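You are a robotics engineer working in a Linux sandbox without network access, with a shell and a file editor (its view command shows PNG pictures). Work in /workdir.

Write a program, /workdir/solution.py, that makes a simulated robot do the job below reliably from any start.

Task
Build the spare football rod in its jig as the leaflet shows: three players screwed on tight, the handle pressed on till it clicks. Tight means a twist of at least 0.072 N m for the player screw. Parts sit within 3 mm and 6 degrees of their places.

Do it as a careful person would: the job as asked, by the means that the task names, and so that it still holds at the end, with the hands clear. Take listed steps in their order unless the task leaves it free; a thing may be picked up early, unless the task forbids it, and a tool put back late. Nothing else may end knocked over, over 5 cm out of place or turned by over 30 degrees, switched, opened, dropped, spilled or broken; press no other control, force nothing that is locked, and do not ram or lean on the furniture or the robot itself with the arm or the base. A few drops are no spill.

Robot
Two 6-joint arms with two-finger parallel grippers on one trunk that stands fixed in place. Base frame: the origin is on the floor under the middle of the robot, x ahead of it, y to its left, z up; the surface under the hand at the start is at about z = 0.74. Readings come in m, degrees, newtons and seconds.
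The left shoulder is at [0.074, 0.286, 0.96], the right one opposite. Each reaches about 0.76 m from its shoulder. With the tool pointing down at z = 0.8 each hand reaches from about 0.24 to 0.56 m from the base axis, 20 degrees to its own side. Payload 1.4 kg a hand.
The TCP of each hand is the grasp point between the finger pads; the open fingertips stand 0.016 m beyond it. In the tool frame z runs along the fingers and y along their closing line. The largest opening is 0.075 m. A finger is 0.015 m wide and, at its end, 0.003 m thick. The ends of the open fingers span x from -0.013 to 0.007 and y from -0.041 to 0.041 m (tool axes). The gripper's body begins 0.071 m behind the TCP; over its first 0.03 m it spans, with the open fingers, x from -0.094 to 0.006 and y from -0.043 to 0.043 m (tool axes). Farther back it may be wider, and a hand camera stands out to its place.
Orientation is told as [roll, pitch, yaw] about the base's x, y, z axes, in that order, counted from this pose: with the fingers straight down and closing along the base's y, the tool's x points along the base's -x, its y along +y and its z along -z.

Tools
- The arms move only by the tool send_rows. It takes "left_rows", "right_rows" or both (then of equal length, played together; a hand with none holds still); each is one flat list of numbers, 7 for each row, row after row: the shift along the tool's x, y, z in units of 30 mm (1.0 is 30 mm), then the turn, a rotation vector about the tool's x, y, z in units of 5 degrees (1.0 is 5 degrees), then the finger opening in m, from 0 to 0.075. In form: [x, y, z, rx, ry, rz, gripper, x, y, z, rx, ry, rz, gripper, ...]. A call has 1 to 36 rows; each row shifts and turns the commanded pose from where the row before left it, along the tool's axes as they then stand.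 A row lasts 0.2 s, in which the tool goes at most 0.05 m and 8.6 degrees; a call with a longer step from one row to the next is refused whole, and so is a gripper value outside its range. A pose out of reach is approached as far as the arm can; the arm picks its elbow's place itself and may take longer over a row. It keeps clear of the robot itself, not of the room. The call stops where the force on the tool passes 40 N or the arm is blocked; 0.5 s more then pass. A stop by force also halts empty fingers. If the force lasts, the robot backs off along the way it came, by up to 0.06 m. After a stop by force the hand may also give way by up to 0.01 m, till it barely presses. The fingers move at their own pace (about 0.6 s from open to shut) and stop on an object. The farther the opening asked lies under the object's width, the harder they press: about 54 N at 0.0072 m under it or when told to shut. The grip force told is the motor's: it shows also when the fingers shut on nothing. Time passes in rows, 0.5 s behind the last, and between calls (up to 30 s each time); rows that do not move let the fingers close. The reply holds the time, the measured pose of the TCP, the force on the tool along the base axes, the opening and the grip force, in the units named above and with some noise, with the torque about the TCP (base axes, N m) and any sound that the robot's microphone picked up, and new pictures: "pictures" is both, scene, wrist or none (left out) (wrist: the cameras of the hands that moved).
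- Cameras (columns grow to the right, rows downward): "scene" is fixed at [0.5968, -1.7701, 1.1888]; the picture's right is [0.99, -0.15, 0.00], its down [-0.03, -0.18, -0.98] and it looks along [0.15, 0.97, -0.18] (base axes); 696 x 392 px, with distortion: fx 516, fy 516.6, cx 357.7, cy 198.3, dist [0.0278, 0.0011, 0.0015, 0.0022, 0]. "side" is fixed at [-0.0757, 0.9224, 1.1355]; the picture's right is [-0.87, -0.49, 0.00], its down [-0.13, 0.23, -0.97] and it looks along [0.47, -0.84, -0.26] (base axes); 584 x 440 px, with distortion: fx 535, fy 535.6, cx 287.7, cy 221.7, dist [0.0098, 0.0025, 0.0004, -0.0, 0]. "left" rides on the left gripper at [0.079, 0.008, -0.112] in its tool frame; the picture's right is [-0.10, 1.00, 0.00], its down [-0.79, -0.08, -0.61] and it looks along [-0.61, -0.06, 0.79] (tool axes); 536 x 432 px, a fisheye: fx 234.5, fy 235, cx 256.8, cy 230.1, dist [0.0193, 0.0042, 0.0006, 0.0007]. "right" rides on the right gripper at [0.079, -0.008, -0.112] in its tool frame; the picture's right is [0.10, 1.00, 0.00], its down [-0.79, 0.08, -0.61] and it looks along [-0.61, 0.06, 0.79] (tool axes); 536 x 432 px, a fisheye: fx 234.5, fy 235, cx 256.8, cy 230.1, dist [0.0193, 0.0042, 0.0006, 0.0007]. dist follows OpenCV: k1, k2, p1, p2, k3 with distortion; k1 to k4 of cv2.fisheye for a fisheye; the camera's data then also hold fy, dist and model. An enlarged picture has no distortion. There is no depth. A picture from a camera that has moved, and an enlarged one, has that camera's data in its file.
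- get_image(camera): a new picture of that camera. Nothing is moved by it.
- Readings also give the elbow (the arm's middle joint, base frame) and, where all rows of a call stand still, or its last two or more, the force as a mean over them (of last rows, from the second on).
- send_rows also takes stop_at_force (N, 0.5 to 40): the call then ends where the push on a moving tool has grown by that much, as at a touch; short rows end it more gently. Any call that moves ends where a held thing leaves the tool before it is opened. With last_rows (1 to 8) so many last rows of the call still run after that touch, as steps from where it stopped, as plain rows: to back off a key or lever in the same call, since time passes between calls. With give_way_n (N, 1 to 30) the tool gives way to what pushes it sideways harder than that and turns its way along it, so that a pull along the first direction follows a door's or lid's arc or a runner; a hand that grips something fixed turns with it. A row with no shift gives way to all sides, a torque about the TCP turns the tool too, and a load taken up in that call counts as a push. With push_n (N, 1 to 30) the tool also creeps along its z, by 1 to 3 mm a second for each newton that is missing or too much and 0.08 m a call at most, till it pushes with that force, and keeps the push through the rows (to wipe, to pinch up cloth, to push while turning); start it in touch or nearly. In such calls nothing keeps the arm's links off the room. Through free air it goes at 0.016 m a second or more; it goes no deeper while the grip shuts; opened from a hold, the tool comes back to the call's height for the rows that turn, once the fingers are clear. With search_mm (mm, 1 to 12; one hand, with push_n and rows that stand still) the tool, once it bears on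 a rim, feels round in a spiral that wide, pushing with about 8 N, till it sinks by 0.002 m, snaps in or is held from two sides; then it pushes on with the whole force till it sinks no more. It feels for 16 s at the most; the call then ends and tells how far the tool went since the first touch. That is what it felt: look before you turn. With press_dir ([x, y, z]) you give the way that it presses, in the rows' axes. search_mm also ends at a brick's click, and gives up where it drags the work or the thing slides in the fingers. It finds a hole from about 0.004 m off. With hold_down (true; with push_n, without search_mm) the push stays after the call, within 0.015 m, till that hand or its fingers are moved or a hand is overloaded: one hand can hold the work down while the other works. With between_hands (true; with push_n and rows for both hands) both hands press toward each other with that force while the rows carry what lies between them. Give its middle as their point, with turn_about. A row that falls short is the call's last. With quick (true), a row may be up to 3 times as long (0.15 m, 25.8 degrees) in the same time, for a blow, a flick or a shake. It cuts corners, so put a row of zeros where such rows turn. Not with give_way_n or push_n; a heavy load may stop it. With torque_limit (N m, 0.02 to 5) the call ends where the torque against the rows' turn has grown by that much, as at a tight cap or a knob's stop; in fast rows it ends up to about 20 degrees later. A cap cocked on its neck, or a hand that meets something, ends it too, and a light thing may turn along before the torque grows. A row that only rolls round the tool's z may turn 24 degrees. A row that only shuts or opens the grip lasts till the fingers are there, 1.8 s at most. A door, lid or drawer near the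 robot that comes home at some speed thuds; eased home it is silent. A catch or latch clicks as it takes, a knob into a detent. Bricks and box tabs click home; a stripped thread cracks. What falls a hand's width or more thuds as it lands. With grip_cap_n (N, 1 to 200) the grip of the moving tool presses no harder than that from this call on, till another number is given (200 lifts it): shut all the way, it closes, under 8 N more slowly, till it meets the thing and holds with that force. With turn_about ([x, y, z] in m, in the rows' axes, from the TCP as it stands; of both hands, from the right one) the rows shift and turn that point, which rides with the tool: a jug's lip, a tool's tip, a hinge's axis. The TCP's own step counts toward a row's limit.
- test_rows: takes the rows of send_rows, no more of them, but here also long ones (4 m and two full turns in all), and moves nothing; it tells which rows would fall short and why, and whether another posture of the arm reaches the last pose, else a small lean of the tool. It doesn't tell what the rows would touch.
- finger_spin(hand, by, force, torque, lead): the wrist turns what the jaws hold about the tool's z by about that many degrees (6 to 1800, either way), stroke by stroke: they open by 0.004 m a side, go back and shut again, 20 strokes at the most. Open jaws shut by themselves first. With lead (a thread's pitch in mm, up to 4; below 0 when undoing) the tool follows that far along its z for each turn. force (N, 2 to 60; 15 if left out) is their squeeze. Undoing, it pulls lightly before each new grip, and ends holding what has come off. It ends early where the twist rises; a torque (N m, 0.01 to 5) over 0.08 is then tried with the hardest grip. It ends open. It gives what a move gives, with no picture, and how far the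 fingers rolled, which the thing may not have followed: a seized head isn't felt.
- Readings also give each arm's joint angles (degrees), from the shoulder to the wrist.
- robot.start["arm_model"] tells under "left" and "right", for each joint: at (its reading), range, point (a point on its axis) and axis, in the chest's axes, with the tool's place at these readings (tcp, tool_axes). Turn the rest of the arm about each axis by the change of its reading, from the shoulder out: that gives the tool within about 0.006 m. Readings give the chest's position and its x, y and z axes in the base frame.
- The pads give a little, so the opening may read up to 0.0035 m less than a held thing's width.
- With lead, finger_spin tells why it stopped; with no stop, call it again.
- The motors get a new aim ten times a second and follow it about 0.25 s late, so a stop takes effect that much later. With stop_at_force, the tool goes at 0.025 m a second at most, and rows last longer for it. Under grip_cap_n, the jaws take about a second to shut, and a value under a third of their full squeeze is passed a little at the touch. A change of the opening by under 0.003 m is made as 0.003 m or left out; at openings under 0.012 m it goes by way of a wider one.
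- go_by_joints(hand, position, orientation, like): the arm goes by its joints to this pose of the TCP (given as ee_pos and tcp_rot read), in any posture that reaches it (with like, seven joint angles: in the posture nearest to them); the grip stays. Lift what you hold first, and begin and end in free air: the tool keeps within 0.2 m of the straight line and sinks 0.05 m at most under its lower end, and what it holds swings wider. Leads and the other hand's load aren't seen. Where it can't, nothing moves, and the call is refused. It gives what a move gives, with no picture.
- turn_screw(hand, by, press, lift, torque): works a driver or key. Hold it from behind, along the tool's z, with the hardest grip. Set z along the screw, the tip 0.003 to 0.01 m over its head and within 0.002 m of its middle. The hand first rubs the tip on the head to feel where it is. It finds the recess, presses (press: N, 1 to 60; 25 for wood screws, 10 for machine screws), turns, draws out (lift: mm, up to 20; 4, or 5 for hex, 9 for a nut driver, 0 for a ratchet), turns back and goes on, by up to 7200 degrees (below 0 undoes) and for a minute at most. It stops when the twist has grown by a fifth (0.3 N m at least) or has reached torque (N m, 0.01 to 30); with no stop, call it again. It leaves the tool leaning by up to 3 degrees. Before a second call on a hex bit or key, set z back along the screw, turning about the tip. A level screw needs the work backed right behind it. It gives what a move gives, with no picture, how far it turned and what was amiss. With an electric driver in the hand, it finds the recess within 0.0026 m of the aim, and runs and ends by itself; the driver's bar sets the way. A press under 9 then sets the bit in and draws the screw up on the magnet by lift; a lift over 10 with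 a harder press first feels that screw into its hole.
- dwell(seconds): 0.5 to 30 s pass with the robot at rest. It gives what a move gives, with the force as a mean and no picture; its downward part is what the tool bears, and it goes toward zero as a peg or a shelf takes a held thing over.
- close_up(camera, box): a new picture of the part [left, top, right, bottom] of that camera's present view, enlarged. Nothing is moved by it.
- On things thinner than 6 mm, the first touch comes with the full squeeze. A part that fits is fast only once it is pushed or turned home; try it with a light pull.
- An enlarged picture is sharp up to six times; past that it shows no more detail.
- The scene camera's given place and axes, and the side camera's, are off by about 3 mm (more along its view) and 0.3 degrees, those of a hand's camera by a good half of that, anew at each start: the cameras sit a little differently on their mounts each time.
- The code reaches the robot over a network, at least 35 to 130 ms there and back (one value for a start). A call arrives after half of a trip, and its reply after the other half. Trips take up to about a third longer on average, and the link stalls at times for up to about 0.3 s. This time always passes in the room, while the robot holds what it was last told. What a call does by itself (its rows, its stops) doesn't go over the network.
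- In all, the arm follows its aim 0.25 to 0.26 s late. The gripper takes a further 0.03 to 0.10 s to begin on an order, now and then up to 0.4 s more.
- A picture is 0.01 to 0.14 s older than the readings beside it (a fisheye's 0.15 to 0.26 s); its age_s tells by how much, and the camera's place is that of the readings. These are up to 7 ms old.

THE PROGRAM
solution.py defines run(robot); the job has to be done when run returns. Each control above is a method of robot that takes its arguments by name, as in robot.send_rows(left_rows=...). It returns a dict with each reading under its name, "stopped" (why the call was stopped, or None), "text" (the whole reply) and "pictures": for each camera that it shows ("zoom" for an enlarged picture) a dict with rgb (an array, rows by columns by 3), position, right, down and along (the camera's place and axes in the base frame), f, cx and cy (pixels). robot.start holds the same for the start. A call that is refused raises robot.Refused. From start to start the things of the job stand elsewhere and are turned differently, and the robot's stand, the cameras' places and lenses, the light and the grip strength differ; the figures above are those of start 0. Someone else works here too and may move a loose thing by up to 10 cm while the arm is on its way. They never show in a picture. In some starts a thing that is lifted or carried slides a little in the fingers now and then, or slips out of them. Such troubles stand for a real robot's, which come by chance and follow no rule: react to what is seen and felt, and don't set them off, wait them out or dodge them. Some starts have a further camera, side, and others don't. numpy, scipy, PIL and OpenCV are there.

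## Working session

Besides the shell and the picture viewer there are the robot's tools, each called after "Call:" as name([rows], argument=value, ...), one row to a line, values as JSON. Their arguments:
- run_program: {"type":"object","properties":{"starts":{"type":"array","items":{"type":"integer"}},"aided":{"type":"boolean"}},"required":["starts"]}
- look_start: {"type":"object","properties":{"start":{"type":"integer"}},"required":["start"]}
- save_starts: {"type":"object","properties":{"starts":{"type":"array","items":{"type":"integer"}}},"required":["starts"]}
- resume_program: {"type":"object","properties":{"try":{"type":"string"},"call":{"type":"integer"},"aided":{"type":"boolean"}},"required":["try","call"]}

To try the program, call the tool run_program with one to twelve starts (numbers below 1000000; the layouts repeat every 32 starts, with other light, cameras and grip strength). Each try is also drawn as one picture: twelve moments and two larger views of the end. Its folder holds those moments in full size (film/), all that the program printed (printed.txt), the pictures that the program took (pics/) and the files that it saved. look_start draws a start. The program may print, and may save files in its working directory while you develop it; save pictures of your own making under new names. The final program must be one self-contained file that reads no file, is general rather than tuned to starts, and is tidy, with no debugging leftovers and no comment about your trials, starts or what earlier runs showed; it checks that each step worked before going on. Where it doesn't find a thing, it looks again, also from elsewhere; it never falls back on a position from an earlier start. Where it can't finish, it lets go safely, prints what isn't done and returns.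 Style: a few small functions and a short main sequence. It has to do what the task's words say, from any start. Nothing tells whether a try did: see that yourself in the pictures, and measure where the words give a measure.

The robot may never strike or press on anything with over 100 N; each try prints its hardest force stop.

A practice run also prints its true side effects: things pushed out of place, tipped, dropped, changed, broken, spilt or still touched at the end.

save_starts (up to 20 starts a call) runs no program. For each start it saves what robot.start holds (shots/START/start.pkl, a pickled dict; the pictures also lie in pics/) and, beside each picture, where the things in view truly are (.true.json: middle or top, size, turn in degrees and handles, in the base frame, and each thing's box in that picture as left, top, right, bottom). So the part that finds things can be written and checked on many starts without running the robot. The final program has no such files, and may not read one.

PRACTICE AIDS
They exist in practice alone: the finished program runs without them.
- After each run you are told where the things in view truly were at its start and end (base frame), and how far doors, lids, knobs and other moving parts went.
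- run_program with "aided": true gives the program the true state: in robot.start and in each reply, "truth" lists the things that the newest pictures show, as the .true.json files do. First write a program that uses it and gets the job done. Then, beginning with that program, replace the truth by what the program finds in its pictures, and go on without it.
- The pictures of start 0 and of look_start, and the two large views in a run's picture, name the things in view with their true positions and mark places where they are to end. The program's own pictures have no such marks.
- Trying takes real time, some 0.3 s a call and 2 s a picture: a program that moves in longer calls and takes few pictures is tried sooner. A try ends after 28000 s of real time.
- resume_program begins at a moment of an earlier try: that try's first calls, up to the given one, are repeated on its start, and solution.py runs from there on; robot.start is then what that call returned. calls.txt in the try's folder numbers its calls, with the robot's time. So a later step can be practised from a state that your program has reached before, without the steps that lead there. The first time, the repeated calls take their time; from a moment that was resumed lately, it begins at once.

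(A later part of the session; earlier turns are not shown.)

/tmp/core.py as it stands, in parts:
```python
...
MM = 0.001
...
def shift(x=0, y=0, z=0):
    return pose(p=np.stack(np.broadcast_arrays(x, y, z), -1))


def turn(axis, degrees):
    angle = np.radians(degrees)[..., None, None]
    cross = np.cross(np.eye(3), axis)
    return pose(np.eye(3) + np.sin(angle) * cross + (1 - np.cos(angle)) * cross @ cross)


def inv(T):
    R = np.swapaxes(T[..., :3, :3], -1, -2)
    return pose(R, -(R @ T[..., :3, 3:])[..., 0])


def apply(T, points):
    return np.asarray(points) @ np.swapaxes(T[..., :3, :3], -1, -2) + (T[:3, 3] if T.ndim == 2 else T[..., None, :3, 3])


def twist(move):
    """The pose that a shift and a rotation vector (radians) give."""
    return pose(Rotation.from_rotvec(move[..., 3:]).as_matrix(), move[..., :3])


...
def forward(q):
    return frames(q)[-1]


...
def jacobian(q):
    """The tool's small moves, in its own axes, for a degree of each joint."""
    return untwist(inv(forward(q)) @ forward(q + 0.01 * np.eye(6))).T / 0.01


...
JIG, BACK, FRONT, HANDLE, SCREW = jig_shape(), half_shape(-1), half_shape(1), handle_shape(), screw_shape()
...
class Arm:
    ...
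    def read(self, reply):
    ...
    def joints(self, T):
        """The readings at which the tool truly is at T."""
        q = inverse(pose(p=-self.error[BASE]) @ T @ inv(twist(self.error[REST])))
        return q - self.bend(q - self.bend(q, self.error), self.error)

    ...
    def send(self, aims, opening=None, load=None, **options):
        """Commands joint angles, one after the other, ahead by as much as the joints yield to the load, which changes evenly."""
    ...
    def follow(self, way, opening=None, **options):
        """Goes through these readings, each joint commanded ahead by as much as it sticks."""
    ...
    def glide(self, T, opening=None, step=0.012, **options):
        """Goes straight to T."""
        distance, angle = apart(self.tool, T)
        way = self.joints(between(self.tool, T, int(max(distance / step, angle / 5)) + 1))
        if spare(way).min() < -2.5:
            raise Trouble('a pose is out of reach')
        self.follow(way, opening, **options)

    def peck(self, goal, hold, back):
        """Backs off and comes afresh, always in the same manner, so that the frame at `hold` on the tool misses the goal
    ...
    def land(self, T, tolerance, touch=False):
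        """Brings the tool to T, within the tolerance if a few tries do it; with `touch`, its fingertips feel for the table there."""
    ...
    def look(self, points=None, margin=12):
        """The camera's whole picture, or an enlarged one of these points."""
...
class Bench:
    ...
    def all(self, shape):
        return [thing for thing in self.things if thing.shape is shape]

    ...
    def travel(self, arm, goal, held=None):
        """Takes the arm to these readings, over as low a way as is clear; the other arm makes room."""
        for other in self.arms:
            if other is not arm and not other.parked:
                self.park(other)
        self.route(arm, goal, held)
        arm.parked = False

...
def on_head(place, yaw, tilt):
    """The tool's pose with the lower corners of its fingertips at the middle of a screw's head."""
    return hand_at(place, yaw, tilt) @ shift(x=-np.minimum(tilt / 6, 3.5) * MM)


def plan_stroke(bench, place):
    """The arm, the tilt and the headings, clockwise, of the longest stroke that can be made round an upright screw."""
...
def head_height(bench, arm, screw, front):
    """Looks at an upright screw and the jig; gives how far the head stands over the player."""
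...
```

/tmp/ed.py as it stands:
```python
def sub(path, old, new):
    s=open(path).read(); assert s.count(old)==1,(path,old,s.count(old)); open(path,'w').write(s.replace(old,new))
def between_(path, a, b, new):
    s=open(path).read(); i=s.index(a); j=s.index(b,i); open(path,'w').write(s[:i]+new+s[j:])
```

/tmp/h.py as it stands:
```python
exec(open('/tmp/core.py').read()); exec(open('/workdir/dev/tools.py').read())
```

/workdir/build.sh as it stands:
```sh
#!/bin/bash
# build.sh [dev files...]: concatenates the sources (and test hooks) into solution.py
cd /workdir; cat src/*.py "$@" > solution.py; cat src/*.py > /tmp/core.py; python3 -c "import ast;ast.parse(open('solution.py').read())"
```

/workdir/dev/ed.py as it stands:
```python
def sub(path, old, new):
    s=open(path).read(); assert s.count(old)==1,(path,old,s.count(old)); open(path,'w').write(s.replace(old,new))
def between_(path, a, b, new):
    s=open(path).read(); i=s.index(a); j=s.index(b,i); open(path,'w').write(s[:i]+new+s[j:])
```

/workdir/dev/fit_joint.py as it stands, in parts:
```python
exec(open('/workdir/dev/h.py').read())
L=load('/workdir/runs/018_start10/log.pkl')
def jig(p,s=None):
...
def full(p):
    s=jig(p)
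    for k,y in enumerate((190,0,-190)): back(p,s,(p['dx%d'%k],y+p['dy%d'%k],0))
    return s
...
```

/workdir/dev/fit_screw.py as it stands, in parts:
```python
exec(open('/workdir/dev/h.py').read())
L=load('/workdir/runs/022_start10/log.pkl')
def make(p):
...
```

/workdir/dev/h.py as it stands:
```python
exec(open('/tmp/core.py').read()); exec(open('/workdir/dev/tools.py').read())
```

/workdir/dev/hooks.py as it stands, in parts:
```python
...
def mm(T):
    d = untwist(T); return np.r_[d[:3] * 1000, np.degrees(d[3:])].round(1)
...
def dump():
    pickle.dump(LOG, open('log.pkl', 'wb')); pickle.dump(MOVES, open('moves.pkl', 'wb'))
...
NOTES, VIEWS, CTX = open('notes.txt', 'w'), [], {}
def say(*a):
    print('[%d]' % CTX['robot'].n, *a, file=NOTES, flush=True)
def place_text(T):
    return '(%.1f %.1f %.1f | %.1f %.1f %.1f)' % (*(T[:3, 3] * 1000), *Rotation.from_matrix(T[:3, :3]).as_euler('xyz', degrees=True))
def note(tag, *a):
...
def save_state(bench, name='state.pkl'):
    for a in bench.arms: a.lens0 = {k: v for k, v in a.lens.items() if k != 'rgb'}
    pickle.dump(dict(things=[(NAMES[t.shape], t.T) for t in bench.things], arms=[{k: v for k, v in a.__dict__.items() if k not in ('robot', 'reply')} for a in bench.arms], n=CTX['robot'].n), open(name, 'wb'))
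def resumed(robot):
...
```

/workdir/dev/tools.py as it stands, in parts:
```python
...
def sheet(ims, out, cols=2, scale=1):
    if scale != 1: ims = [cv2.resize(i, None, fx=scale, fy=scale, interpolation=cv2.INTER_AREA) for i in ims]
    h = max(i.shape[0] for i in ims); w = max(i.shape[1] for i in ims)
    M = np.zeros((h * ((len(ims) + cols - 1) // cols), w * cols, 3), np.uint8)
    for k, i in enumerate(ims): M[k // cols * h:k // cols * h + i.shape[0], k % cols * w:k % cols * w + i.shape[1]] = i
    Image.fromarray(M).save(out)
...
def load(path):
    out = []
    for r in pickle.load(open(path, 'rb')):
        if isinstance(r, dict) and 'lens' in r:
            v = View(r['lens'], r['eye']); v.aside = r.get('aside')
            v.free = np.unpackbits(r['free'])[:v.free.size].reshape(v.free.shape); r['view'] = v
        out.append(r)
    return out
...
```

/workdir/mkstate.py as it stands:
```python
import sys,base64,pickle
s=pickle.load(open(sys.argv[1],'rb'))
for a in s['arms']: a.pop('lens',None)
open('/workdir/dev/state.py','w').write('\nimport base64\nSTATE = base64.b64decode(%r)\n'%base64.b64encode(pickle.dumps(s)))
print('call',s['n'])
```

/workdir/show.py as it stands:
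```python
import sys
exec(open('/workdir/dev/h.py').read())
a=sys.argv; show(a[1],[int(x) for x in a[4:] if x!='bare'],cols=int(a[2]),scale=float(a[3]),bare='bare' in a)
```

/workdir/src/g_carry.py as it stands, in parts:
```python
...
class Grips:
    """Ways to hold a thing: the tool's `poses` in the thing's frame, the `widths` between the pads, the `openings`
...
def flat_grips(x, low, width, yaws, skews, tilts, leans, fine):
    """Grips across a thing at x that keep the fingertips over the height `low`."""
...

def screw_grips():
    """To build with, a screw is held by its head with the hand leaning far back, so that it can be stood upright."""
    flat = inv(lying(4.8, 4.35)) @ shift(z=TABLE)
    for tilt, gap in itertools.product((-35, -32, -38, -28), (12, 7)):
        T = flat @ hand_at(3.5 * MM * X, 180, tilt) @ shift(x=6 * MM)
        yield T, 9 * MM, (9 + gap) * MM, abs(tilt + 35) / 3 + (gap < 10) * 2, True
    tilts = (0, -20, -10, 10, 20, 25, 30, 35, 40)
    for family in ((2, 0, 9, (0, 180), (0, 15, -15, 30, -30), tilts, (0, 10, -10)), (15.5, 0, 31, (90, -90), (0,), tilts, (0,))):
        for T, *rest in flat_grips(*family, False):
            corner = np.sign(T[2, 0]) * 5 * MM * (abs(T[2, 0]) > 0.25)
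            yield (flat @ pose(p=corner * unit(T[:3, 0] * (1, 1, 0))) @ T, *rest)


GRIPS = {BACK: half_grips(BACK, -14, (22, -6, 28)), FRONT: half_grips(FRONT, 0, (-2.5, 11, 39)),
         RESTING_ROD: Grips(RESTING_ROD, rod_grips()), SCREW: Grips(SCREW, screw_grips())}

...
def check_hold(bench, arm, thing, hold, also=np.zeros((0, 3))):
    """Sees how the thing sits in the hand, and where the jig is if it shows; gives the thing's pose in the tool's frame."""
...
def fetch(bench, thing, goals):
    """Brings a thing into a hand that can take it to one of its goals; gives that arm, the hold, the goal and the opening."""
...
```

```bash
cd /workdir; grep -v -E ' (fix|refine) ' runs/024_start10/notes.txt | cut -c1-330; grep 'refine screw' runs/024_start10/notes.txt | awk '{printf "%s ", $5}'
```

```text
[523] right 15 100.0 -50.0 [[ 22.  63.  45.  65.  16. -77.]
 [ 22.  59.  51.  55.  13. -51.]
 [ 22.  57.  55.  49.   8. -26.]
 [ 23.  56.  57.  47.   2.  -2.]
 [ 23.  57.  56.  48.  -4.  23.]
 [ 23.  59.  53.  54. -10.  47.]
 [ 23.  61.  47.  63. -13.  73.]]
[532] STROKE 0 15 gap 4.06 [-0.6 -0.3 -0.7] w 0.0082 0.0082 16.1 F [1.0, 0.0, -0.7] T [-0.04, 0.06, -0.02] [0.01, 0.03, 0.04] lag [ 0.2   0.79 -0.94  0.68 -0.53  0.69] [ 0.9 -0.9  2.9]
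[532] clock: 858.8
left_ee_pos: [0.1883, 0.486, 0.9797]
left_tcp_rot: [0.4, -0.1, 55.8]
left_force: [0.3, 0.2, -0.6]
left_torque: [0.01, -0.02, -0.02]
left_grip_width: 0.0459
left_grip_force: 0.1
left_joint angles: [-55.3, -0.6, 0.0, 105.2, 75.3, 90.4, 0.6]
left_elbow: [0.07, 0.314, 1.2239]
right_ee_pos: [0.5461, -0.0889, 0.8219]
right_tcp_rot: [5.3, -15.1, -51.5]
right_force: [1.0, 0.0, -0.7]
right_torque: [0.01, 0.03, 0.04]
right_grip_width: 0.0082
right_grip_force: 16.1
right_joint angles: [23.1, 61.3, 0.0, 47.2, 62.1, 103.0, 72.8]
right_elbow: [0.2908, -0.2011, 1.087]
right joints allow a turn about the tool's z of: [40.0, -30.0]
chest position: [0.0001, 0.0001, 0.9599]
chest axes: [[1.0, 0.0, 0.0], [0.0, 1.0, 0.0], [0.0, 0.0, 1.0]]
[540] STROKE 1 15 gap 3.63 [0.3 0.4 0.6] w 0.0078 0.0078 41.8 F [-6.4, -3.8, 0.4] T [0.0, 0.04, -0.03] [0.04, -0.01, 0.05] lag [ 0.17  0.24  0.3  -0.38 -0.55  0.57] [ 1.2 -0.5  2.4]
[548] STROKE 2 15 gap 3.45 [ 0.1 -0.3  0.5] w 0.0082 0.0082 13.6 F [-6.8, -3.3, -0.3] T [-0.04, 0.03, -0.04] [0.05, -0.01, 0.09] lag [ 0.22  0.37  0.04 -0.15 -0.54  0.61] [ 0.6 -0.6  2.6]
[555] STROKE 3 15 gap 2.21 [-0. -1.  0.] w 0.0082 0.0082 11.1 F [4.7, 0.9, 0.7] T [0.0, -0.07, -0.02] [0.02, 0.04, 0.07] lag [ 0.19  0.76 -0.42  0.31 -0.57  0.86] [0.3 0.  1. ]
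[562] STROKE 4 15 gap 2.59 [0.7 0.8 0.3] w 0.0085 0.0085 10.9 F [-6.8, -3.5, -0.1] T [0.03, -0.1, -0.06] [0.03, 0.0, 0.08] lag [ 0.2   0.79 -0.77  0.52 -0.28  0.4 ] [-0.2 -0.8  2.1]
[568] STROKE 5 15 gap 2.60 [0.3 0.2 0.5] w 0.0082 0.0082 9.0 F [-8.9, -4.1, 0.2] T [0.0, 0.01, -0.04] [0.04, 0.0, 0.06] lag [ 0.21  0.93 -0.72  0.44 -0.38  0.6 ] [-0.3 -0.6  0.6]
[579] STROKE 6 15 gap 2.40 [-1.4 -2.6 -3.8] w 0.0082 0.0082 9.4 F [-4.6, -2.2, 1.6] T [0.04, -0.01, -0.01] [-0.02, 0.01, 0.05] lag [ 0.24  0.62 -0.32  0.17 -0.17  0.74] [-1.1 -0.7  1.7]
[585] STROKE 7 15 gap 1.80 [1.2 0.3 0.1] w 0.0078 0.0078 40.8 F [-6.0, -1.4, -0.4] T [0.07, -0.05, 0.01] [0.08, 0.0, 0.07] lag [ 0.19  0.61 -0.45  0.31 -0.48  0.88] [-0.7 -0.9  1.6]
[593] STROKE 8 15 gap 1.35 [-0.3  0.5  0.4] w 0.0082 0.0082 14.0 F [4.7, 1.7, 0.7] T [-0.01, 0.06, -0.01] [0.03, 0.0, 0.04] lag [ 0.25  0.39  0.31 -0.39 -0.21  0.64] [-1.2 -0.6  1. ]
[600] STROKE 9 15 gap 0.70 [ 0.7  0.5 -0.2] w 0.0082 0.0082 10.7 F [-0.8, -0.4, -0.5] T [0.03, -0.03, 0.04] [0.04, -0.09, 0.09] lag [ 0.2   0.74 -0.34  0.09 -0.43  0.74] [ 0.4 -0.6  0.5]
[611] STROKE 10 15 gap 0.30 [ 0.2  1.  -0.1] w 0.0082 0.0082 10.2 F [-6.7, -3.2, -0.7] T [0.0, -0.04, -0.03] [0.04, -0.03, 0.06] lag [ 0.23  0.51 -0.06 -0.19 -0.31  0.65] [ 0.3 -1.   1.3]
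[618] STROKE 11 15 gap 0.46 [0.1 0.2 0.3] w 0.0078 0.0078 40.7 F [-5.9, -3.9, 0.6] T [-0.05, 0.01, 0.0] [0.04, -0.03, 0.06] lag [ 0.21  0.45  0.09 -0.41 -0.28  0.51] [ 0.  -1.2  1.1]
[624] STROKE 12 15 gap 0.31 [-0.  -0.3 -0. ] w 0.0082 0.0082 14.3 F [0.5, -0.6, 0.6] T [-0.01, -0.01, -0.05] [0.05, 0.04, 0.05] lag [ 0.21  0.97 -0.82  0.48 -0.33  0.93] [ 0.1 -0.7  1. ]
[630] STROKE 13 15 gap 0.12 [-0.6 -0.3 -0.2] w 0.0082 0.0078 10.4 F [1.6, -0.8, 0.5] T [0.0, 0.01, -0.02] [0.04, -0.03, 0.06] lag [ 0.23  0.99 -0.82  0.44 -0.31  0.74] [-0.3 -0.9  0.5]
[639] STROKE 14 15 gap 0.19 [-0.3 -0.8 -0.4] w 0.0078 0.0082 9.6 F [-8.0, -4.7, 0.3] T [-0.01, 0.03, -0.07] [0.06, -0.05, 0.07] lag [ 0.16  0.78 -0.37 -0.14 -0.26  0.6 ] [ 0.5 -1.   0.7]
[648] STROKE 15 15 gap 0.16 [-0.3  0.3 -0. ] w 0.0082 0.0078 11.1 F [-6.8, -3.5, -1.2] T [-0.03, 0.08, -0.04] [0.08, -0.01, 0.08] lag [ 0.15  0.67 -0.31  0.06 -0.34  0.77] [ 0.5 -0.7  0.8]
[654] STROKE 16 15 gap 0.18 [ 0.3  0.9 -0.5] w 0.0078 0.0078 12.8 F [-5.7, -3.3, 0.8] T [-0.01, -0.01, -0.05] [0.04, -0.01, 0.09] lag [ 0.22  0.79 -0.45  0.07 -0.45  0.83] [ 0.5 -1.   0.5]
[664] STROKE 17 15 gap 0.09 [-0.2  0.2  0.9] w 0.0078 0.0078 12.7 F [0.9, -0.1, 0.2] T [-0.01, 0.01, -0.02] [0.02, 0.01, 0.07] lag [ 0.24  0.79 -0.64  0.38 -0.09  0.91] [-1.6 -1.   0.3]
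[672] STROKE 18 15 gap 0.12 [0.1 0.  0.5] w 0.0075 0.0075 43.3 F [-5.2, -3.0, 0.2] T [-0.01, -0.02, 0.01] [0.06, -0.05, 0.1] lag [ 0.17  0.68 -0.38  0.18 -0.35  1.1 ] [ 0.8 -1.1  0.7]
[679] STROKE 19 15 gap 0.14 [-0.1 -0.1 -0.5] w 0.0075 0.0075 42.1 F [0.9, 0.2, -0.7] T [0.03, -0.07, -0.01] [0.05, -0.03, 0.17] lag [ 0.12  0.59  0.09 -0.4  -0.3   1.2 ] [ 0.8 -1.1  0. ]
[679] clock: 1308.0
left_ee_pos: [0.1875, 0.4859, 0.9804]
left_tcp_rot: [0.5, -0.1, 56.0]
left_force: [-0.7, -0.1, 0.0]
left_torque: [-0.03, 0.02, -0.02]
left_grip_width: 0.0459
left_grip_force: 0.0
left_joint angles: [-55.3, -0.7, 0.0, 105.2, 75.4, 90.5, 0.7]
left_elbow: [0.07, 0.314, 1.2239]
right_ee_pos: [0.5453, -0.0879, 0.8222]
right_tcp_rot: [4.8, -14.9, -50.7]
right_force: [0.9, 0.2, -0.7]
right_torque: [0.05, -0.03, 0.17]
right_grip_width: 0.0075
right_grip_force: 42.1
right_joint angles: [23.2, 62.0, 0.0, 45.8, 63.3, 102.9, 72.3]
right_elbow: [0.293, -0.1999, 1.0841]
right joints allow a turn about the tool's z of: [40.0, -30.0]
chest position: [0.0001, 0.0001, 0.9599]
chest axes: [[1.0, 0.0, 0.0], [0.0, 1.0, 0.0], [0.0, 0.0, 1.0]]
[685] STROKE 20 25 gap 0.10 [ 0.5  0.3 -0.7] w 0.0075 0.0075 47.3 F [-6.7, -3.5, -0.3] T [0.0, 0.05, -0.04] [0.08, -0.02, 0.09] lag [ 0.1   0.45  0.18 -0.35 -0.27  1.19] [ 1.2 -0.9  0.6]
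[695] STROKE 21 25 gap 0.09 [-0.8  0.4 -0.4] w 0.0078 0.0075 33.3 F [-0.4, -0.6, -0.4] T [-0.05, 0.07, -0.02] [0.03, -0.01, 0.17] lag [ 0.27  1.19 -1.09  0.41 -0.47  1.15] [ 0.  -1.5  0.4]
[701] STROKE 22 35 gap -0.01 [ 0.6 -0.  -0. ] w 0.0075 0.0075 31.7 F [-5.5, -2.8, 0.0] T [0.04, -0.09, 0.01] [0.02, -0.04, 0.1] lag [ 0.16  1.1  -1.25  0.85 -0.52  1.14] [ 0.3 -1.2  0.8]
[707] STROKE 23 35 gap 0.07 [ 0.4  0.5 -0.5] w 0.0075 0.0075 31.7 F [-4.8, -3.3, 0.6] T [0.01, -0.03, 0.0] [0.01, 0.01, 0.11] lag [ 0.17  0.99 -0.96  0.65 -0.42  1.24] [ 0.9 -1.   0.6]
[713] STROKE 24 54 gap 0.06 [ 0.1  0.3 -0.5] w 0.0071 0.0075 59.0 F [-5.4, -2.6, 0.1] T [-0.07, 0.11, 0.02] [0.01, -0.01, 0.15] lag [ 0.24  1.   -0.81  0.3  -0.45  1.07] [ 0.7 -1.6  0.3]
[721] STROKE 25 54 gap 0.12 [-0.3 -0.9 -0.4] w 0.0075 0.0075 58.8 F [3.6, 0.5, 1.5] T [0.0, 0.01, 0.02] [0.1, 0.0, 0.13] lag [ 0.11  0.71 -0.24 -0.03 -0.38  0.73] [ 1.4 -0.5  0.1]
0.71 0.77 0.79 0.80 0.80 0.89 0.93 0.91 0.89 0.93 0.89 0.89 0.88 0.84 0.91 0.94 0.88 0.88 0.88 0.84 0.81 0.88 0.75 0.81 0.78 0.75 
```

```bash
cd /workdir; cat > /tmp/t3.py <<'EOF'
exec(open('/workdir/dev/h.py').read())
L=load('/workdir/runs/%s/log.pkl'%sys.argv[1]); last=None
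for k,r in enumerate(L):
    s=[t for t in (r.get('truth') or []) if t['name']=='player screw' and t['centre'][2]>0.77]
    if k==0: print(s)
    if s:
        y=s[0]['yaw']; print(k,r['n'],s[0]['centre'],y,None if last is None else round((last-y+20)%360-20)); last=y
EOF
python3 /tmp/t3.py 024_start10; python3 show.py 024_start10 3 0.8 1 12 25
```

```text
[{'name': 'player screw', 'centre': [0.545, -0.1, 0.791], 'size': [0.009, 0.009, 0.031], 'yaw': 156.0, 'tilt': 0, 'foot_top_z': [0.775, 0.806]}]
0 527 [0.545, -0.1, 0.791] 156.0 None
1 535 [0.545, -0.1, 0.79] 7.0 149
2 543 [0.545, -0.1, 0.79] -142.0 149
3 551 [0.545, -0.1, 0.79] 68.0 150
4 558 [0.545, -0.1, 0.789] -79.0 147
5 565 [0.545, -0.1, 0.789] 132.0 149
6 571 [0.545, -0.1, 0.789] -17.0 149
7 582 [0.545, -0.1, 0.788] -164.0 147
8 588 [0.545, -0.1, 0.788] 47.0 149
9 596 [0.545, -0.1, 0.788] -100.0 147
10 603 [0.545, -0.1, 0.787] 112.0 148
11 614 [0.545, -0.1, 0.787] -36.0 148
12 621 [0.545, -0.1, 0.787] 175.0 149
13 627 [0.545, -0.1, 0.787] 27.0 148
14 633 [0.545, -0.1, 0.786] -6.0 33
15 642 [0.545, -0.1, 0.786] -7.0 1
16 651 [0.545, -0.1, 0.786] -8.0 1
17 657 [0.545, -0.1, 0.786] -9.0 1
18 667 [0.545, -0.1, 0.786] -10.0 1
19 675 [0.545, -0.1, 0.786] -54.0 44
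20 682 [0.545, -0.1, 0.786] -57.0 3
21 688 [0.545, -0.1, 0.786] -62.0 5
22 698 [0.545, -0.1, 0.786] -64.0 2
23 704 [0.545, -0.1, 0.786] -66.0 2
24 710 [0.545, -0.1, 0.786] -67.0 1
25 716 [0.545, -0.1, 0.786] -77.0 10
```

View /tmp/a.png

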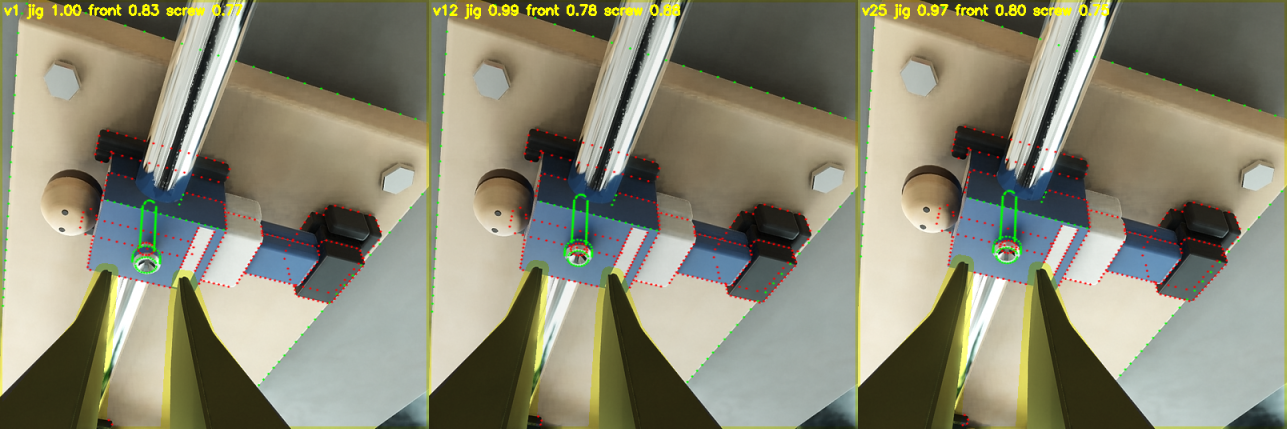

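```bash
cd /workdir
python3 mkstate.py runs/024_start10/state.pkl; cat > dev/e19.py <<'EOF'

def run(robot):
    bench = resumed(robot); robot = CTX['robot']
    try:
        front = min(bench.all(FRONT), key=lambda t: t.T[1, 3]); screw = min(bench.all(SCREW), key=lambda t: abs(t.T[0, 3]))
        place = apply(front.T, .014 * Z)
        arm, tilt, yaws = plan_stroke(bench, place)
        yaws = np.arange(50, -10, -2.)
        arm.glide(on_head(place + .015 * Z, yaws[0], tilt))
        for limit, shut in [(.02, .02), (.04, .02), (.04, 0), (.06, 0), (.08, 0), (.1, 0), (.12, 0), (.15, 0)]:
            gap = head_height(bench, arm, screw, front)
            grip = place + .001 * Z
            arm.land(on_head(grip, yaws[0], tilt), 1.2 * MM)
            arm.send([arm.aim] * 6, shut, grip_cap_n=200)
            t0 = arm.reply[arm.hand + '_torque']
            try:
                arm.follow(arm.joints(on_head(grip, yaws[1:], tilt)), torque_limit=limit)
                why = None
            except Trouble as e:
                why = str(e)
            r = arm.reply
            say('STROKE', limit, shut, why, 'w', arm.width, r[arm.hand + '_grip_force'], 'F', r[arm.hand + '_force'], 'T', t0, r[arm.hand + '_torque'], 'lag', arm.aim - arm.q, mm(inv(on_head(grip, yaws[-1], tilt)) @ arm.tool))
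            arm.grip(.02)
            arm.follow(arm.joints(on_head(grip + .012 * Z, yaws[::-4], tilt)))
        # lag profile, with and without grip
        for shut in (.02, 0, .02, 0):
            arm.land(on_head(grip, yaws[0], tilt), 1.2 * MM)
            arm.send([arm.aim] * 6, shut, grip_cap_n=200)
            out = []
            for k in range(1, len(yaws) - 1, 2):
                arm.follow(arm.joints(on_head(grip, yaws[k:k + 2], tilt)))
                out.append(np.r_[(arm.aim - arm.q)[5], arm.reply[arm.hand + '_torque'][2]])
            out = np.array(out); say('LAG', shut, out[:, 0], out[2:].mean(0)); say('   TZ', out[:, 1])
            arm.grip(.02)
            arm.follow(arm.joints(on_head(grip + .012 * Z, yaws[::-4], tilt)))
            head_height(bench, arm, screw, front)
    finally:
        dump()
EOF
./build.sh dev/hooks.py dev/state.py dev/e19.py
```

```text
call 723
```

Call:
resume_program(try="024_start10", call=723, aided=true)

```text
start 10: the program ran to its end; ended at 1699 s after 165 calls; force stops 0; side effects: none; picture: runs/025_start10/film.png
truly, at the start (base frame, m): drilled steel rod middle [0.674, 0.071, 0.762], turned 91.0 degrees; player back half middle [0.467, 0.413, 0.749], turned -75.0 degrees; player front half middle [0.383, -0.037, 0.747], turned -143.0 degrees; player back half middle [0.417, 0.281, 0.749], turned 17.0 degrees; player front half middle [0.405, -0.215, 0.747], turned -6.0 degrees; player back half middle [0.406, 0.089, 0.749], turned -151.0 degrees; player front half middle [0.468, -0.379, 0.747], turned 116.0 degrees; player screw middle [0.617, -0.13, 0.743], turned -178.0 degrees; player screw middle [0.488, -0.316, 0.743], turned -121.0 degrees; player screw middle [0.35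, -0.177, 0.743], turned 140.0 degrees; rod handle middle [0.601, -0.274, 0.756], turned -93.0 degrees; screw block middle [0.485, -0.24, 0.75], turned -90.0 degrees; electric cross screwdriver middle [0.6, -0.391, 0.899], turned 0.0 degrees; way bar (green end pushed in: it drives in; red: o middle [0.6, -0.396, 0.848], slid to 0.005 (shut -0.005, open 0.005); electric cross screwdriver shaft middle [0.6, -0.39, 0.795], turned to -0.0 degrees (shut 0.0, open 360.0); tool block middle [0.6, -0.39, 0.775], turned 0.0 degrees
truly, at the end (base frame, m): drilled steel rod middle [0.545, 0.06, 0.784], turned 4.0 degrees; player back half middle [0.525, 0.28, 0.779], turned -90.0 degrees; player front half middle [0.525, 0.28, 0.791], turned -90.0 degrees; player back half middle [0.525, 0.09, 0.779], turned -90.0 degrees; player front half middle [0.525, 0.091, 0.791], turned -90.0 degrees; player back half middle [0.525, -0.1, 0.779], turned -91.0 degrees; player front half middle [0.524, -0.1, 0.791], turned -91.0 degrees; player screw middle [0.617, -0.13, 0.743], turned -178.0 degrees; player screw middle [0.545, -0.1, 0.786], turned -96.0 degrees; player screw middle [0.35, -0.177, 0.743], turned 140.0 degrees; rod handle middle [0.601, -0.274, 0.756], turned -93.0 degrees; screw block middle [0.485, -0.24, 0.75], turned -90.0 degrees; rod rest middle [0.673, 0.071, 0.751], turned -90.0 degrees; electric cross screwdriver shaft middle [0.6, -0.39, 0.795], turned to -0.0 degrees (shut 0.0, open 360.0); tool block middle [0.6, -0.39, 0.775], turned 0.0 degrees; way bar (green end pushed in: it drives in; red: o middle [0.6, -0.396, 0.848], slid to 0.005 (shut -0.005, open 0.005)
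truly, parts that move: way bar (green end pushed in: it drives in; red: o slides from -5 (shut) to 5 (open) mm: 5 at the start, 5 to 5 on the way, 5 at the end; electric cross screwdriver shaft turns from 0 (shut) to 360 (open) degrees: -0 at the start, -0 to -0 on the way, -0 at the end
```

```bash
cd /workdir; grep -v -E ' (fix|refine) ' runs/025_start10/notes.txt | cut -c1-400; python3 /tmp/t3.py 025_start10 | tail -12
```

```text
[730] STROKE 0.02 0.02 None w 0.0204 0.1 F [-8.5, -4.6, -0.6] T [0.02, 0.05, 0.01] [0.05, -0.04, 0.03] lag [ 0.23  0.59 -0.31  0.12 -0.36  0.5 ] [ 1.3 -0.4  0.5  0.1  0.2 -0.2]
[742] STROKE 0.04 0.02 None w 0.0204 0.1 F [-5.3, -3.1, -0.3] T [-0.05, 0.08, 0.01] [0.04, -0.02, 0.05] lag [ 0.15  0.87 -0.61  0.47 -0.23  0.42] [ 0.8  1.   0.2 -0.1 -0.1 -0. ]
[755] STROKE 0.04 0 the arm was stopped: stopped in row 3 (right hand): the torque grew by the amount asked; the commanded pose is now the measured one w 0.0075 59.3 F [2.3, 0.5, -0.1] T [-0.07, -0.07, -0.02] [-0.06, 0.02, -0.02] lag [ 0.05 -0.06  0.17 -0.1   0.02 -0.05] [ -2.1  -2.1  -0.4 -14.5  -0.2 -54.7]
[762] STROKE 0.06 0 the arm was stopped: stopped in row 7 (right hand): the torque grew by the amount asked; the commanded pose is now the measured one w 0.0075 58.6 F [-1.7, -0.4, -0.8] T [-0.08, 0.01, 0.0] [0.02, -0.03, 0.02] lag [ 0.01  0.01 -0.02  0.01 -0.    0.01] [  0.4  -1.9  -0.9 -11.9   0.1 -43.9]
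[769] STROKE 0.08 0 the arm was stopped: stopped in row 8 (right hand): the torque grew by the amount asked; the commanded pose is now the measured one w 0.0075 58.9 F [1.0, 1.1, 0.7] T [-0.04, -0.01, -0.06] [-0.01, 0.1, 0.01] lag [ 0.04  0.11 -0.21  0.21 -0.   -0.06] [ -0.6  -3.2  -0.5 -11.3  -0.2 -43.2]
[776] STROKE 0.1 0 the arm was stopped: stopped in row 10 (right hand): the torque grew by the amount asked; the commanded pose is now the measured one w 0.0071 58.8 F [-0.5, -1.2, -0.6] T [0.0, 0.04, 0.01] [0.03, 0.02, 0.05] lag [-0.04 -0.02  0.06 -0.04 -0.02  0.05] [  0.3  -1.3  -1.  -11.    0.2 -39.9]
[787] STROKE 0.12 0 the arm was stopped: stopped in row 10 (right hand): the torque grew by the amount asked; the commanded pose is now the measured one w 0.0071 58.9 F [1.3, 0.7, 0.3] T [-0.02, 0.03, -0.02] [-0.02, 0.04, 0.01] lag [ 0.04  0.07 -0.12  0.15 -0.03  0.03] [ -0.5  -3.2  -0.5 -10.3   0.  -39.2]
[798] STROKE 0.15 0 the arm was stopped: stopped in row 14 (right hand): the torque grew by the amount asked; the commanded pose is now the measured one w 0.0071 58.8 F [0.8, 1.0, 0.4] T [-0.07, 0.04, 0.02] [0.02, 0.02, 0.04] lag [ 0.04  0.08 -0.16  0.19  0.01 -0.06] [  0.4  -3.4  -0.1  -8.4   0.1 -33. ]
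[820] LAG 0.02 [0.25 0.58 0.46 0.52 0.5  0.59 0.59 0.67 0.61 0.42 0.48 0.25 0.46 0.48] [0.5  0.06]
[820]    TZ [0.04 0.06 0.13 0.07 0.02 0.06 0.05 0.04 0.06 0.11 0.02 0.06 0.04 0.01]
[843] LAG 0 [1.22 0.82 0.74 0.89 1.24 1.35 1.57 1.52 1.56 1.37 1.14 1.28 1.35 1.45] [1.29 0.13]
[843]    TZ [0.09 0.13 0.1  0.09 0.12 0.15 0.18 0.14 0.18 0.13 0.1  0.11 0.14 0.16]
[866] LAG 0.02 [0.35 0.57 0.63 0.47 0.56 0.52 0.35 0.89 0.58 0.62 0.44 0.6  0.6  0.13] [0.53 0.06]
[866]    TZ [0.08 0.   0.05 0.04 0.06 0.05 0.06 0.07 0.06 0.06 0.07 0.04 0.05 0.08]
[885] LAG 0 [1.51 1.48 1.29 0.9  1.14 1.2  1.32 1.76 1.54 1.34 1.34 1.39 1.42 1.07] [1.31 0.13]
[885]    TZ [0.15 0.12 0.13 0.08 0.1  0.1  0.15 0.17 0.15 0.13 0.16 0.12 0.12 0.09]
0 725 [0.545, -0.1, 0.786] -81.0 None
1 733 [0.545, -0.1, 0.786] -81.0 0
2 745 [0.545, -0.1, 0.786] -81.0 0
3 758 [0.545, -0.1, 0.786] -81.0 0
4 765 [0.545, -0.1, 0.786] -81.0 0
5 772 [0.545, -0.1, 0.786] -81.0 0
6 779 [0.545, -0.1, 0.786] -82.0 1
7 790 [0.545, -0.1, 0.786] -83.0 1
8 823 [0.545, -0.1, 0.786] -85.0 2
9 846 [0.545, -0.1, 0.786] -91.0 6
10 869 [0.545, -0.1, 0.786] -91.0 0
11 888 [0.545, -0.1, 0.786] -96.0 5
```

```bash
cd /workdir; cat > /tmp/t4.py <<'EOF'
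exec(open('/workdir/dev/h.py').read())
M=sum((pickle.load(open(f'/workdir/runs/{r}/moves.pkl','rb')) for r in ('018_start10','022_start10','024_start10','025_start10')),[])
A=[];B=[]
for m in M:
    R=forward(m['q'])[:3,:3]; J=np.degrees(jacobian(m['q']))
    tau=np.r_[np.array(m['force'])@R,np.array(m['torque'])@R]@J
    A.append(m['aim']-m['q']);B.append(tau)
A=np.array(A);B=np.array(B)
for j in range(6):
    k=np.polyfit(A[:,j],B[:,j],1); print(j,k,np.corrcoef(A[:,j],B[:,j])[0,1].round(2),A[:,j].std().round(2),B[:,j].std().round(3))
ims=[]
for j in range(6):
    im=np.full((300,400,3),255,np.uint8); sx=2.0; sy=np.abs(B[:,j]).max()
    cv2.line(im,(200,0),(200,300),(200,)*3);cv2.line(im,(0,150),(400,150),(200,)*3)
    for a,b in zip(A[:,j],B[:,j]): cv2.circle(im,(int(200+a/sx*200),int(150-b/sy*148)),1,(200,0,0),-1)
    cv2.putText(im,'j%d x+-2 y+-%.2f'%(j+1,sy),(5,15),0,.5,(0,0,0)); ims.append(im)
sheet(ims,'/tmp/a.png',3)
EOF
python3 /tmp/t4.py
```

```text
0 [-0.659 -0.004] -0.42 0.23 0.352
1 [ 0.264 -0.486] 0.16 0.65 1.1
2 [-1.135 -0.145] -0.55 0.67 1.378
3 [0.776 0.122] 0.41 0.56 1.071
4 [-0.002  0.006] -0.01 0.33 0.108
5 [-0.111 -0.054] -0.37 0.55 0.164
```

View /tmp/a.png

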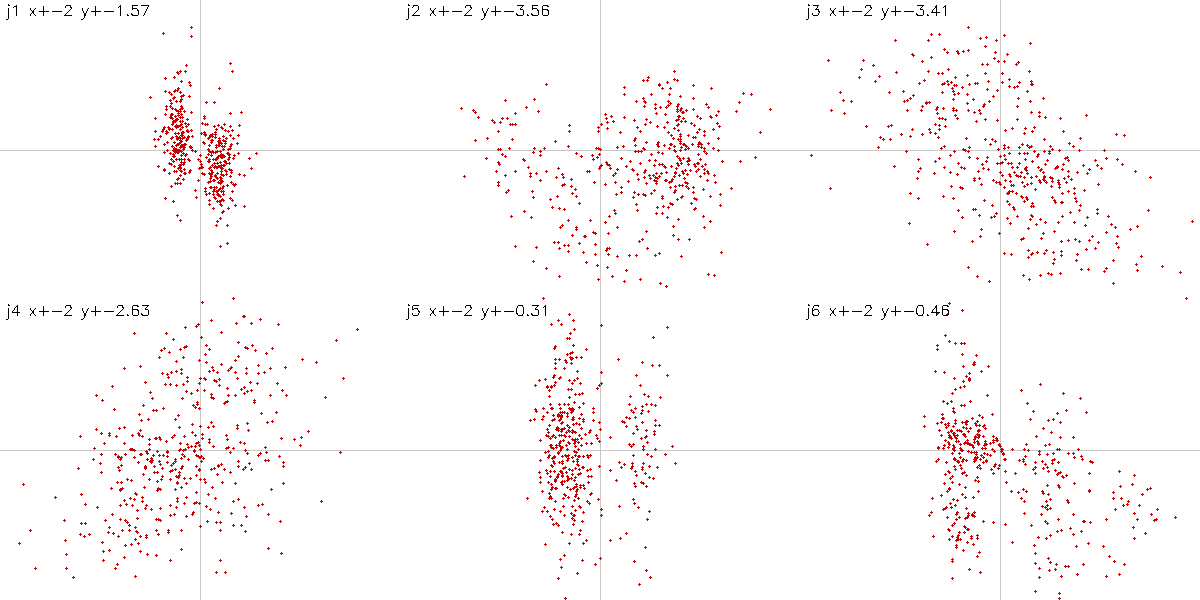

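```bash
cd /workdir
cat > /tmp/t5.py <<'EOF'
import json,glob,numpy as np
for n in range(12):
    th={}
    for f in glob.glob(f'/workdir/shots/{n}/**/*.true.json',recursive=True):
        d=json.load(open(f)); d=d if isinstance(d,list) else d.get('things',d)
        for t in d:
            c=t.get('centre') or t.get('middle')
            if c: th[(t['name'],tuple(c))]=t
    sb=[k[1] for k in th if k[0]=='screw block']
    if not sb: print(n,'no block',set(k[0] for k in th)); continue
    o=np.array(sb[0][:2])+(.06,.33)
    f=lambda nm:[(tuple(((np.array(k[1][:2])-o)*1000).round().astype(int).tolist()),round(t['yaw'])) for k,t in th.items() if k[0]==nm]
    print(n,o.round(3),'H',f('rod handle'),'S',f('player screw'),'T',f('tool block'),'D',f('electric cross screwdriver'))
EOF
python3 /tmp/t5.py; grep -l handle runs/*/notes.txt | head; python3 - <<'EOF'
import pickle
s=pickle.load(open('/workdir/runs/024_start10/state.pkl','rb'))
for n,T in s['things']: print(n,(T[:3,3]*1000).round(),T[:3,0].round(2))
EOF
```

```text
0 [0.495 0.04 ] H [((53, -328), -107)] S [((-151, -263), -136), ((-207, -272), -94), ((-156, -318), 148)] T [((55, -480), 0)] D [((55, -481), 0)]
1 [0.495 0.19 ] H [((33, -371), -71)] S [((-179, -313), -150)] T [((55, -480), 0)] D [((55, -481), 0)]
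2 [0.495 0.14 ] H [((21, -300), -110)] S [((-149, -302), -88), ((-42, -430), 148)] T [((55, -480), 0)] D [((55, -481), 0)]
3 [0.445 0.09 ] H [((71, -324), -95)] S [((-160, -210), 143), ((-188, -410), 117), ((-108, -394), 166)] T [((55, -480), 0)] D [((55, -481), 0)]
4 [0.495 0.09 ] H [((59, -326), -64)] S [((45, -416), 71)] T [((55, -480), 0)] D [((55, -481), 0)]
5 [0.495 0.24 ] H [((15, -363), -98)] S [((-147, -438), 120), ((-13, -259), -110), ((-71, -409), 177)] T [((55, -480), 0)] D [((55, -481), 0)]
6 [0.495 0.09 ] H [((60, -295), -72)] S [((-69, -428), -151), ((-18, -301), 170)] T [((55, -480), 0)] D [((55, -481), 0)]
7 [0.495 0.19 ] H [((98, -349), -73)] S [((-191, -332), -69), ((7, -295), 7), ((154, -246), -115)] T [] D [((55, -481), 0)]
8 [0.495 0.09 ] H [((27, -318), -83)] S [((-65, -516), 162), ((-90, -458), 166)] T [((55, -480), 0)] D [((55, -481), 0)]
9 [0.495 0.04 ] H [((24, -368), -81)] S [((208, -171), 107), ((-75, -421), -9), ((-123, -439), -153)] T [] D [((55, -481), 0)]
10 [0.545 0.09 ] H [((56, -364), -93)] S [((72, -220), -178), ((-57, -406), -121), ((-195, -267), 140)] T [((55, -480), 0)] D [((55, -481), 0)]
11 [0.545 0.09 ] H [((19, -314), -78)] S [((-140, -387), -98), ((88, -249), -103), ((-186, -107), -109)] T [((55, -480), 0)] D [((55, -481), 0)]
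runs/015_start10/notes.txt
runs/018_start10/notes.txt
jig [0. 0. 0.] [1. 0. 0.]
back [0. 0. 0.] [1. 0. 0.]
back [   0. -190.    0.] [1. 0. 0.]
back [  0. 190.   0.] [1. 0. 0.]
front [  0. 190.   0.] [1. 0. 0.]
front [0. 0. 0.] [1. 0. 0.]
front [   0. -190.    0.] [1. 0. 0.]
handle [  56. -363.  -28.] [0.03 1.   0.  ]
driver [ 47. 362. -29.] [0.96 0.28 0.  ]
tblock [  50. -482.   26.] [1. 0. 0.]
sblock [ -60. -328.  -24.] [1. 0. 0.]
rod [0. 0. 0.] [0. 1. 0.]
leaflet [218.   0. -44.] [ 1.   -0.07  0.  ]
screw [-203. -282.  -39.] [ 0.44  0.9  -0.08]
screw [  73. -204.  -39.] [-0.24 -0.97 -0.08]
screw [   0. -190.   18.] [ 0.  0. -1.]
rest [126.  11. -26.] [-0.01  1.   -0.  ]
```

```bash
cd /workdir; python3 - <<'EOF'
exec(open('/workdir/dev/ed.py').read())
sub('/workdir/src/g_carry.py',"""def screw_grips():""","""def handle_grips():
    tilts = (0, -10, 10, 20, 30)
    return Grips(HANDLE, *(flat_grips(x, -9, 31, (180,), (0,), (20, 15, 25, 10), (0,), True) for x in (18, 8)),
                 *(flat_grips(x, -9, 31, (0, 180), (0, 15, -15), tilts, (0,), False) for x in (0, -25, 25)))


def screw_grips():""")
sub('/workdir/src/g_carry.py',"SCREW: Grips(SCREW, screw_grips())}","SCREW: Grips(SCREW, screw_grips()), HANDLE: handle_grips()}")
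EOF
cat > dev/e20.py <<'EOF'

def run(robot):
    bench = resumed(robot); robot = CTX['robot']
    try:
        handle, = bench.all(HANDLE)
        home = shift(y=-.335) @ turn(Z, 90)
        goals = shift(y=-.049) @ home @ turn(X, np.array([0, 45, -45.]))
        arm, hold, goal, opening = fetch(bench, handle, goals)
        say('width', arm.width, place_text(hold), arm.reply[arm.hand + '_grip_force'])
        near = np.array([(0, -.33, 0), (-.03, -.2, 0), (.03, -.2, 0)])
        bench.travel(arm, arm.joints(shift(z=.02) @ goal @ inv(hold)), handle)
        miss = np.zeros(6)
        for n in range(3):
            hold = check_hold(bench, arm, handle, hold, near)
            say('seen', mm(inv(goal) @ handle.T), place_text(hold))
            miss += 0.7 / (1 + n / 2) * (arm.peck(goal @ twist(-miss), hold, 20 * MM * Z) - miss)
            say('peck', mm(inv(goal) @ arm.tool @ hold))
        hold = check_hold(bench, arm, handle, hold, near)
        say('seen', mm(inv(goal) @ handle.T), place_text(hold))
        view = arm.look(apply(goal, [(.05, .02, 0), (.05, -.02, 0)])); note('refine', view, handle, handle.T, 1)
        view = arm.look(); note('refine', view, handle, handle.T, 1)
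        CTX['hold'] = hold
        bench.things[0].extra = hold
        say(repr(hold.tolist()))
        save_state(bench)
    finally:
        dump()
EOF
./build.sh dev/hooks.py dev/state.py dev/e20.py
```

```text
(no output)
```

Call:
resume_program(try="024_start10", call=723, aided=true)

```text
start 10: the program ran to its end; ended at 1549 s after 74 calls; force stops 0; side effects: rod handle is still touched; picture: runs/026_start10/film.png
truly, at the start (base frame, m): drilled steel rod middle [0.674, 0.071, 0.762], turned 91.0 degrees; player back half middle [0.467, 0.413, 0.749], turned -75.0 degrees; player front half middle [0.383, -0.037, 0.747], turned -143.0 degrees; player back half middle [0.417, 0.281, 0.749], turned 17.0 degrees; player front half middle [0.405, -0.215, 0.747], turned -6.0 degrees; player back half middle [0.406, 0.089, 0.749], turned -151.0 degrees; player front half middle [0.468, -0.379, 0.747], turned 116.0 degrees; player screw middle [0.617, -0.13, 0.743], turned -178.0 degrees; player screw middle [0.488, -0.316, 0.743], turned -121.0 degrees; player screw middle [0.35, -0.177, 0.743], turned 140.0 degrees; rod handle middle [0.601, -0.274, 0.756], turned -93.0 degrees; screw block middle [0.485, -0.24, 0.75], turned -90.0 degrees; electric cross screwdriver middle [0.6, -0.391, 0.899], turned 0.0 degrees; way bar (green end pushed in: it drives in; red: o middle [0.6, -0.396, 0.848], slid to 0.005 (shut -0.005, open 0.005); electric cross screwdriver shaft middle [0.6, -0.39, 0.795], turned to -0.0 degrees (shut 0.0, open 360.0); tool block middle [0.6, -0.39, 0.775], turned 0.0 degrees
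truly, at the end (base frame, m): drilled steel rod middle [0.544, 0.06, 0.784], turned 178.0 degrees; player back half middle [0.525, 0.28, 0.779], turned -90.0 degrees; player front half middle [0.524, 0.28, 0.791], turned -90.0 degrees; player back half middle [0.525, 0.09, 0.779], turned -90.0 degrees; player front half middle [0.525, 0.091, 0.791], turned -90.0 degrees; player back half middle [0.525, -0.1, 0.779], turned -90.0 degrees; player front half middle [0.524, -0.1, 0.791], turned -90.0 degrees; player screw middle [0.617, -0.13, 0.743], turned -178.0 degrees; player screw middle [0.35, -0.177, 0.743], turned 140.0 degrees; rod handle middle [0.546, -0.292, 0.786], turned 91.0 degrees; screw block middle [0.485, -0.24, 0.75], turned -90.0 degrees; electric cross screwdriver shaft middle [0.6, -0.39, 0.795], turned to -0.0 degrees (shut 0.0, open 360.0); tool block middle [0.6, -0.39, 0.775], turned 0.0 degrees; way bar (green end pushed in: it drives in; red: o middle [0.6, -0.396, 0.848], slid to 0.005 (shut -0.005, open 0.005); electric cross screwdriver middle [0.6, -0.391, 0.899], turned 0.0 degrees; rod rest middle [0.673, 0.071, 0.751], turned -90.0 degrees
truly, parts that move: way bar (green end pushed in: it drives in; red: o slides from -5 (shut) to 5 (open) mm: 5 at the start, 5 to 5 on the way, 5 at the end; electric cross screwdriver shaft turns from 0 (shut) to 360 (open) degrees: -0 at the start, -0 to -0 on the way, -0 at the end
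```

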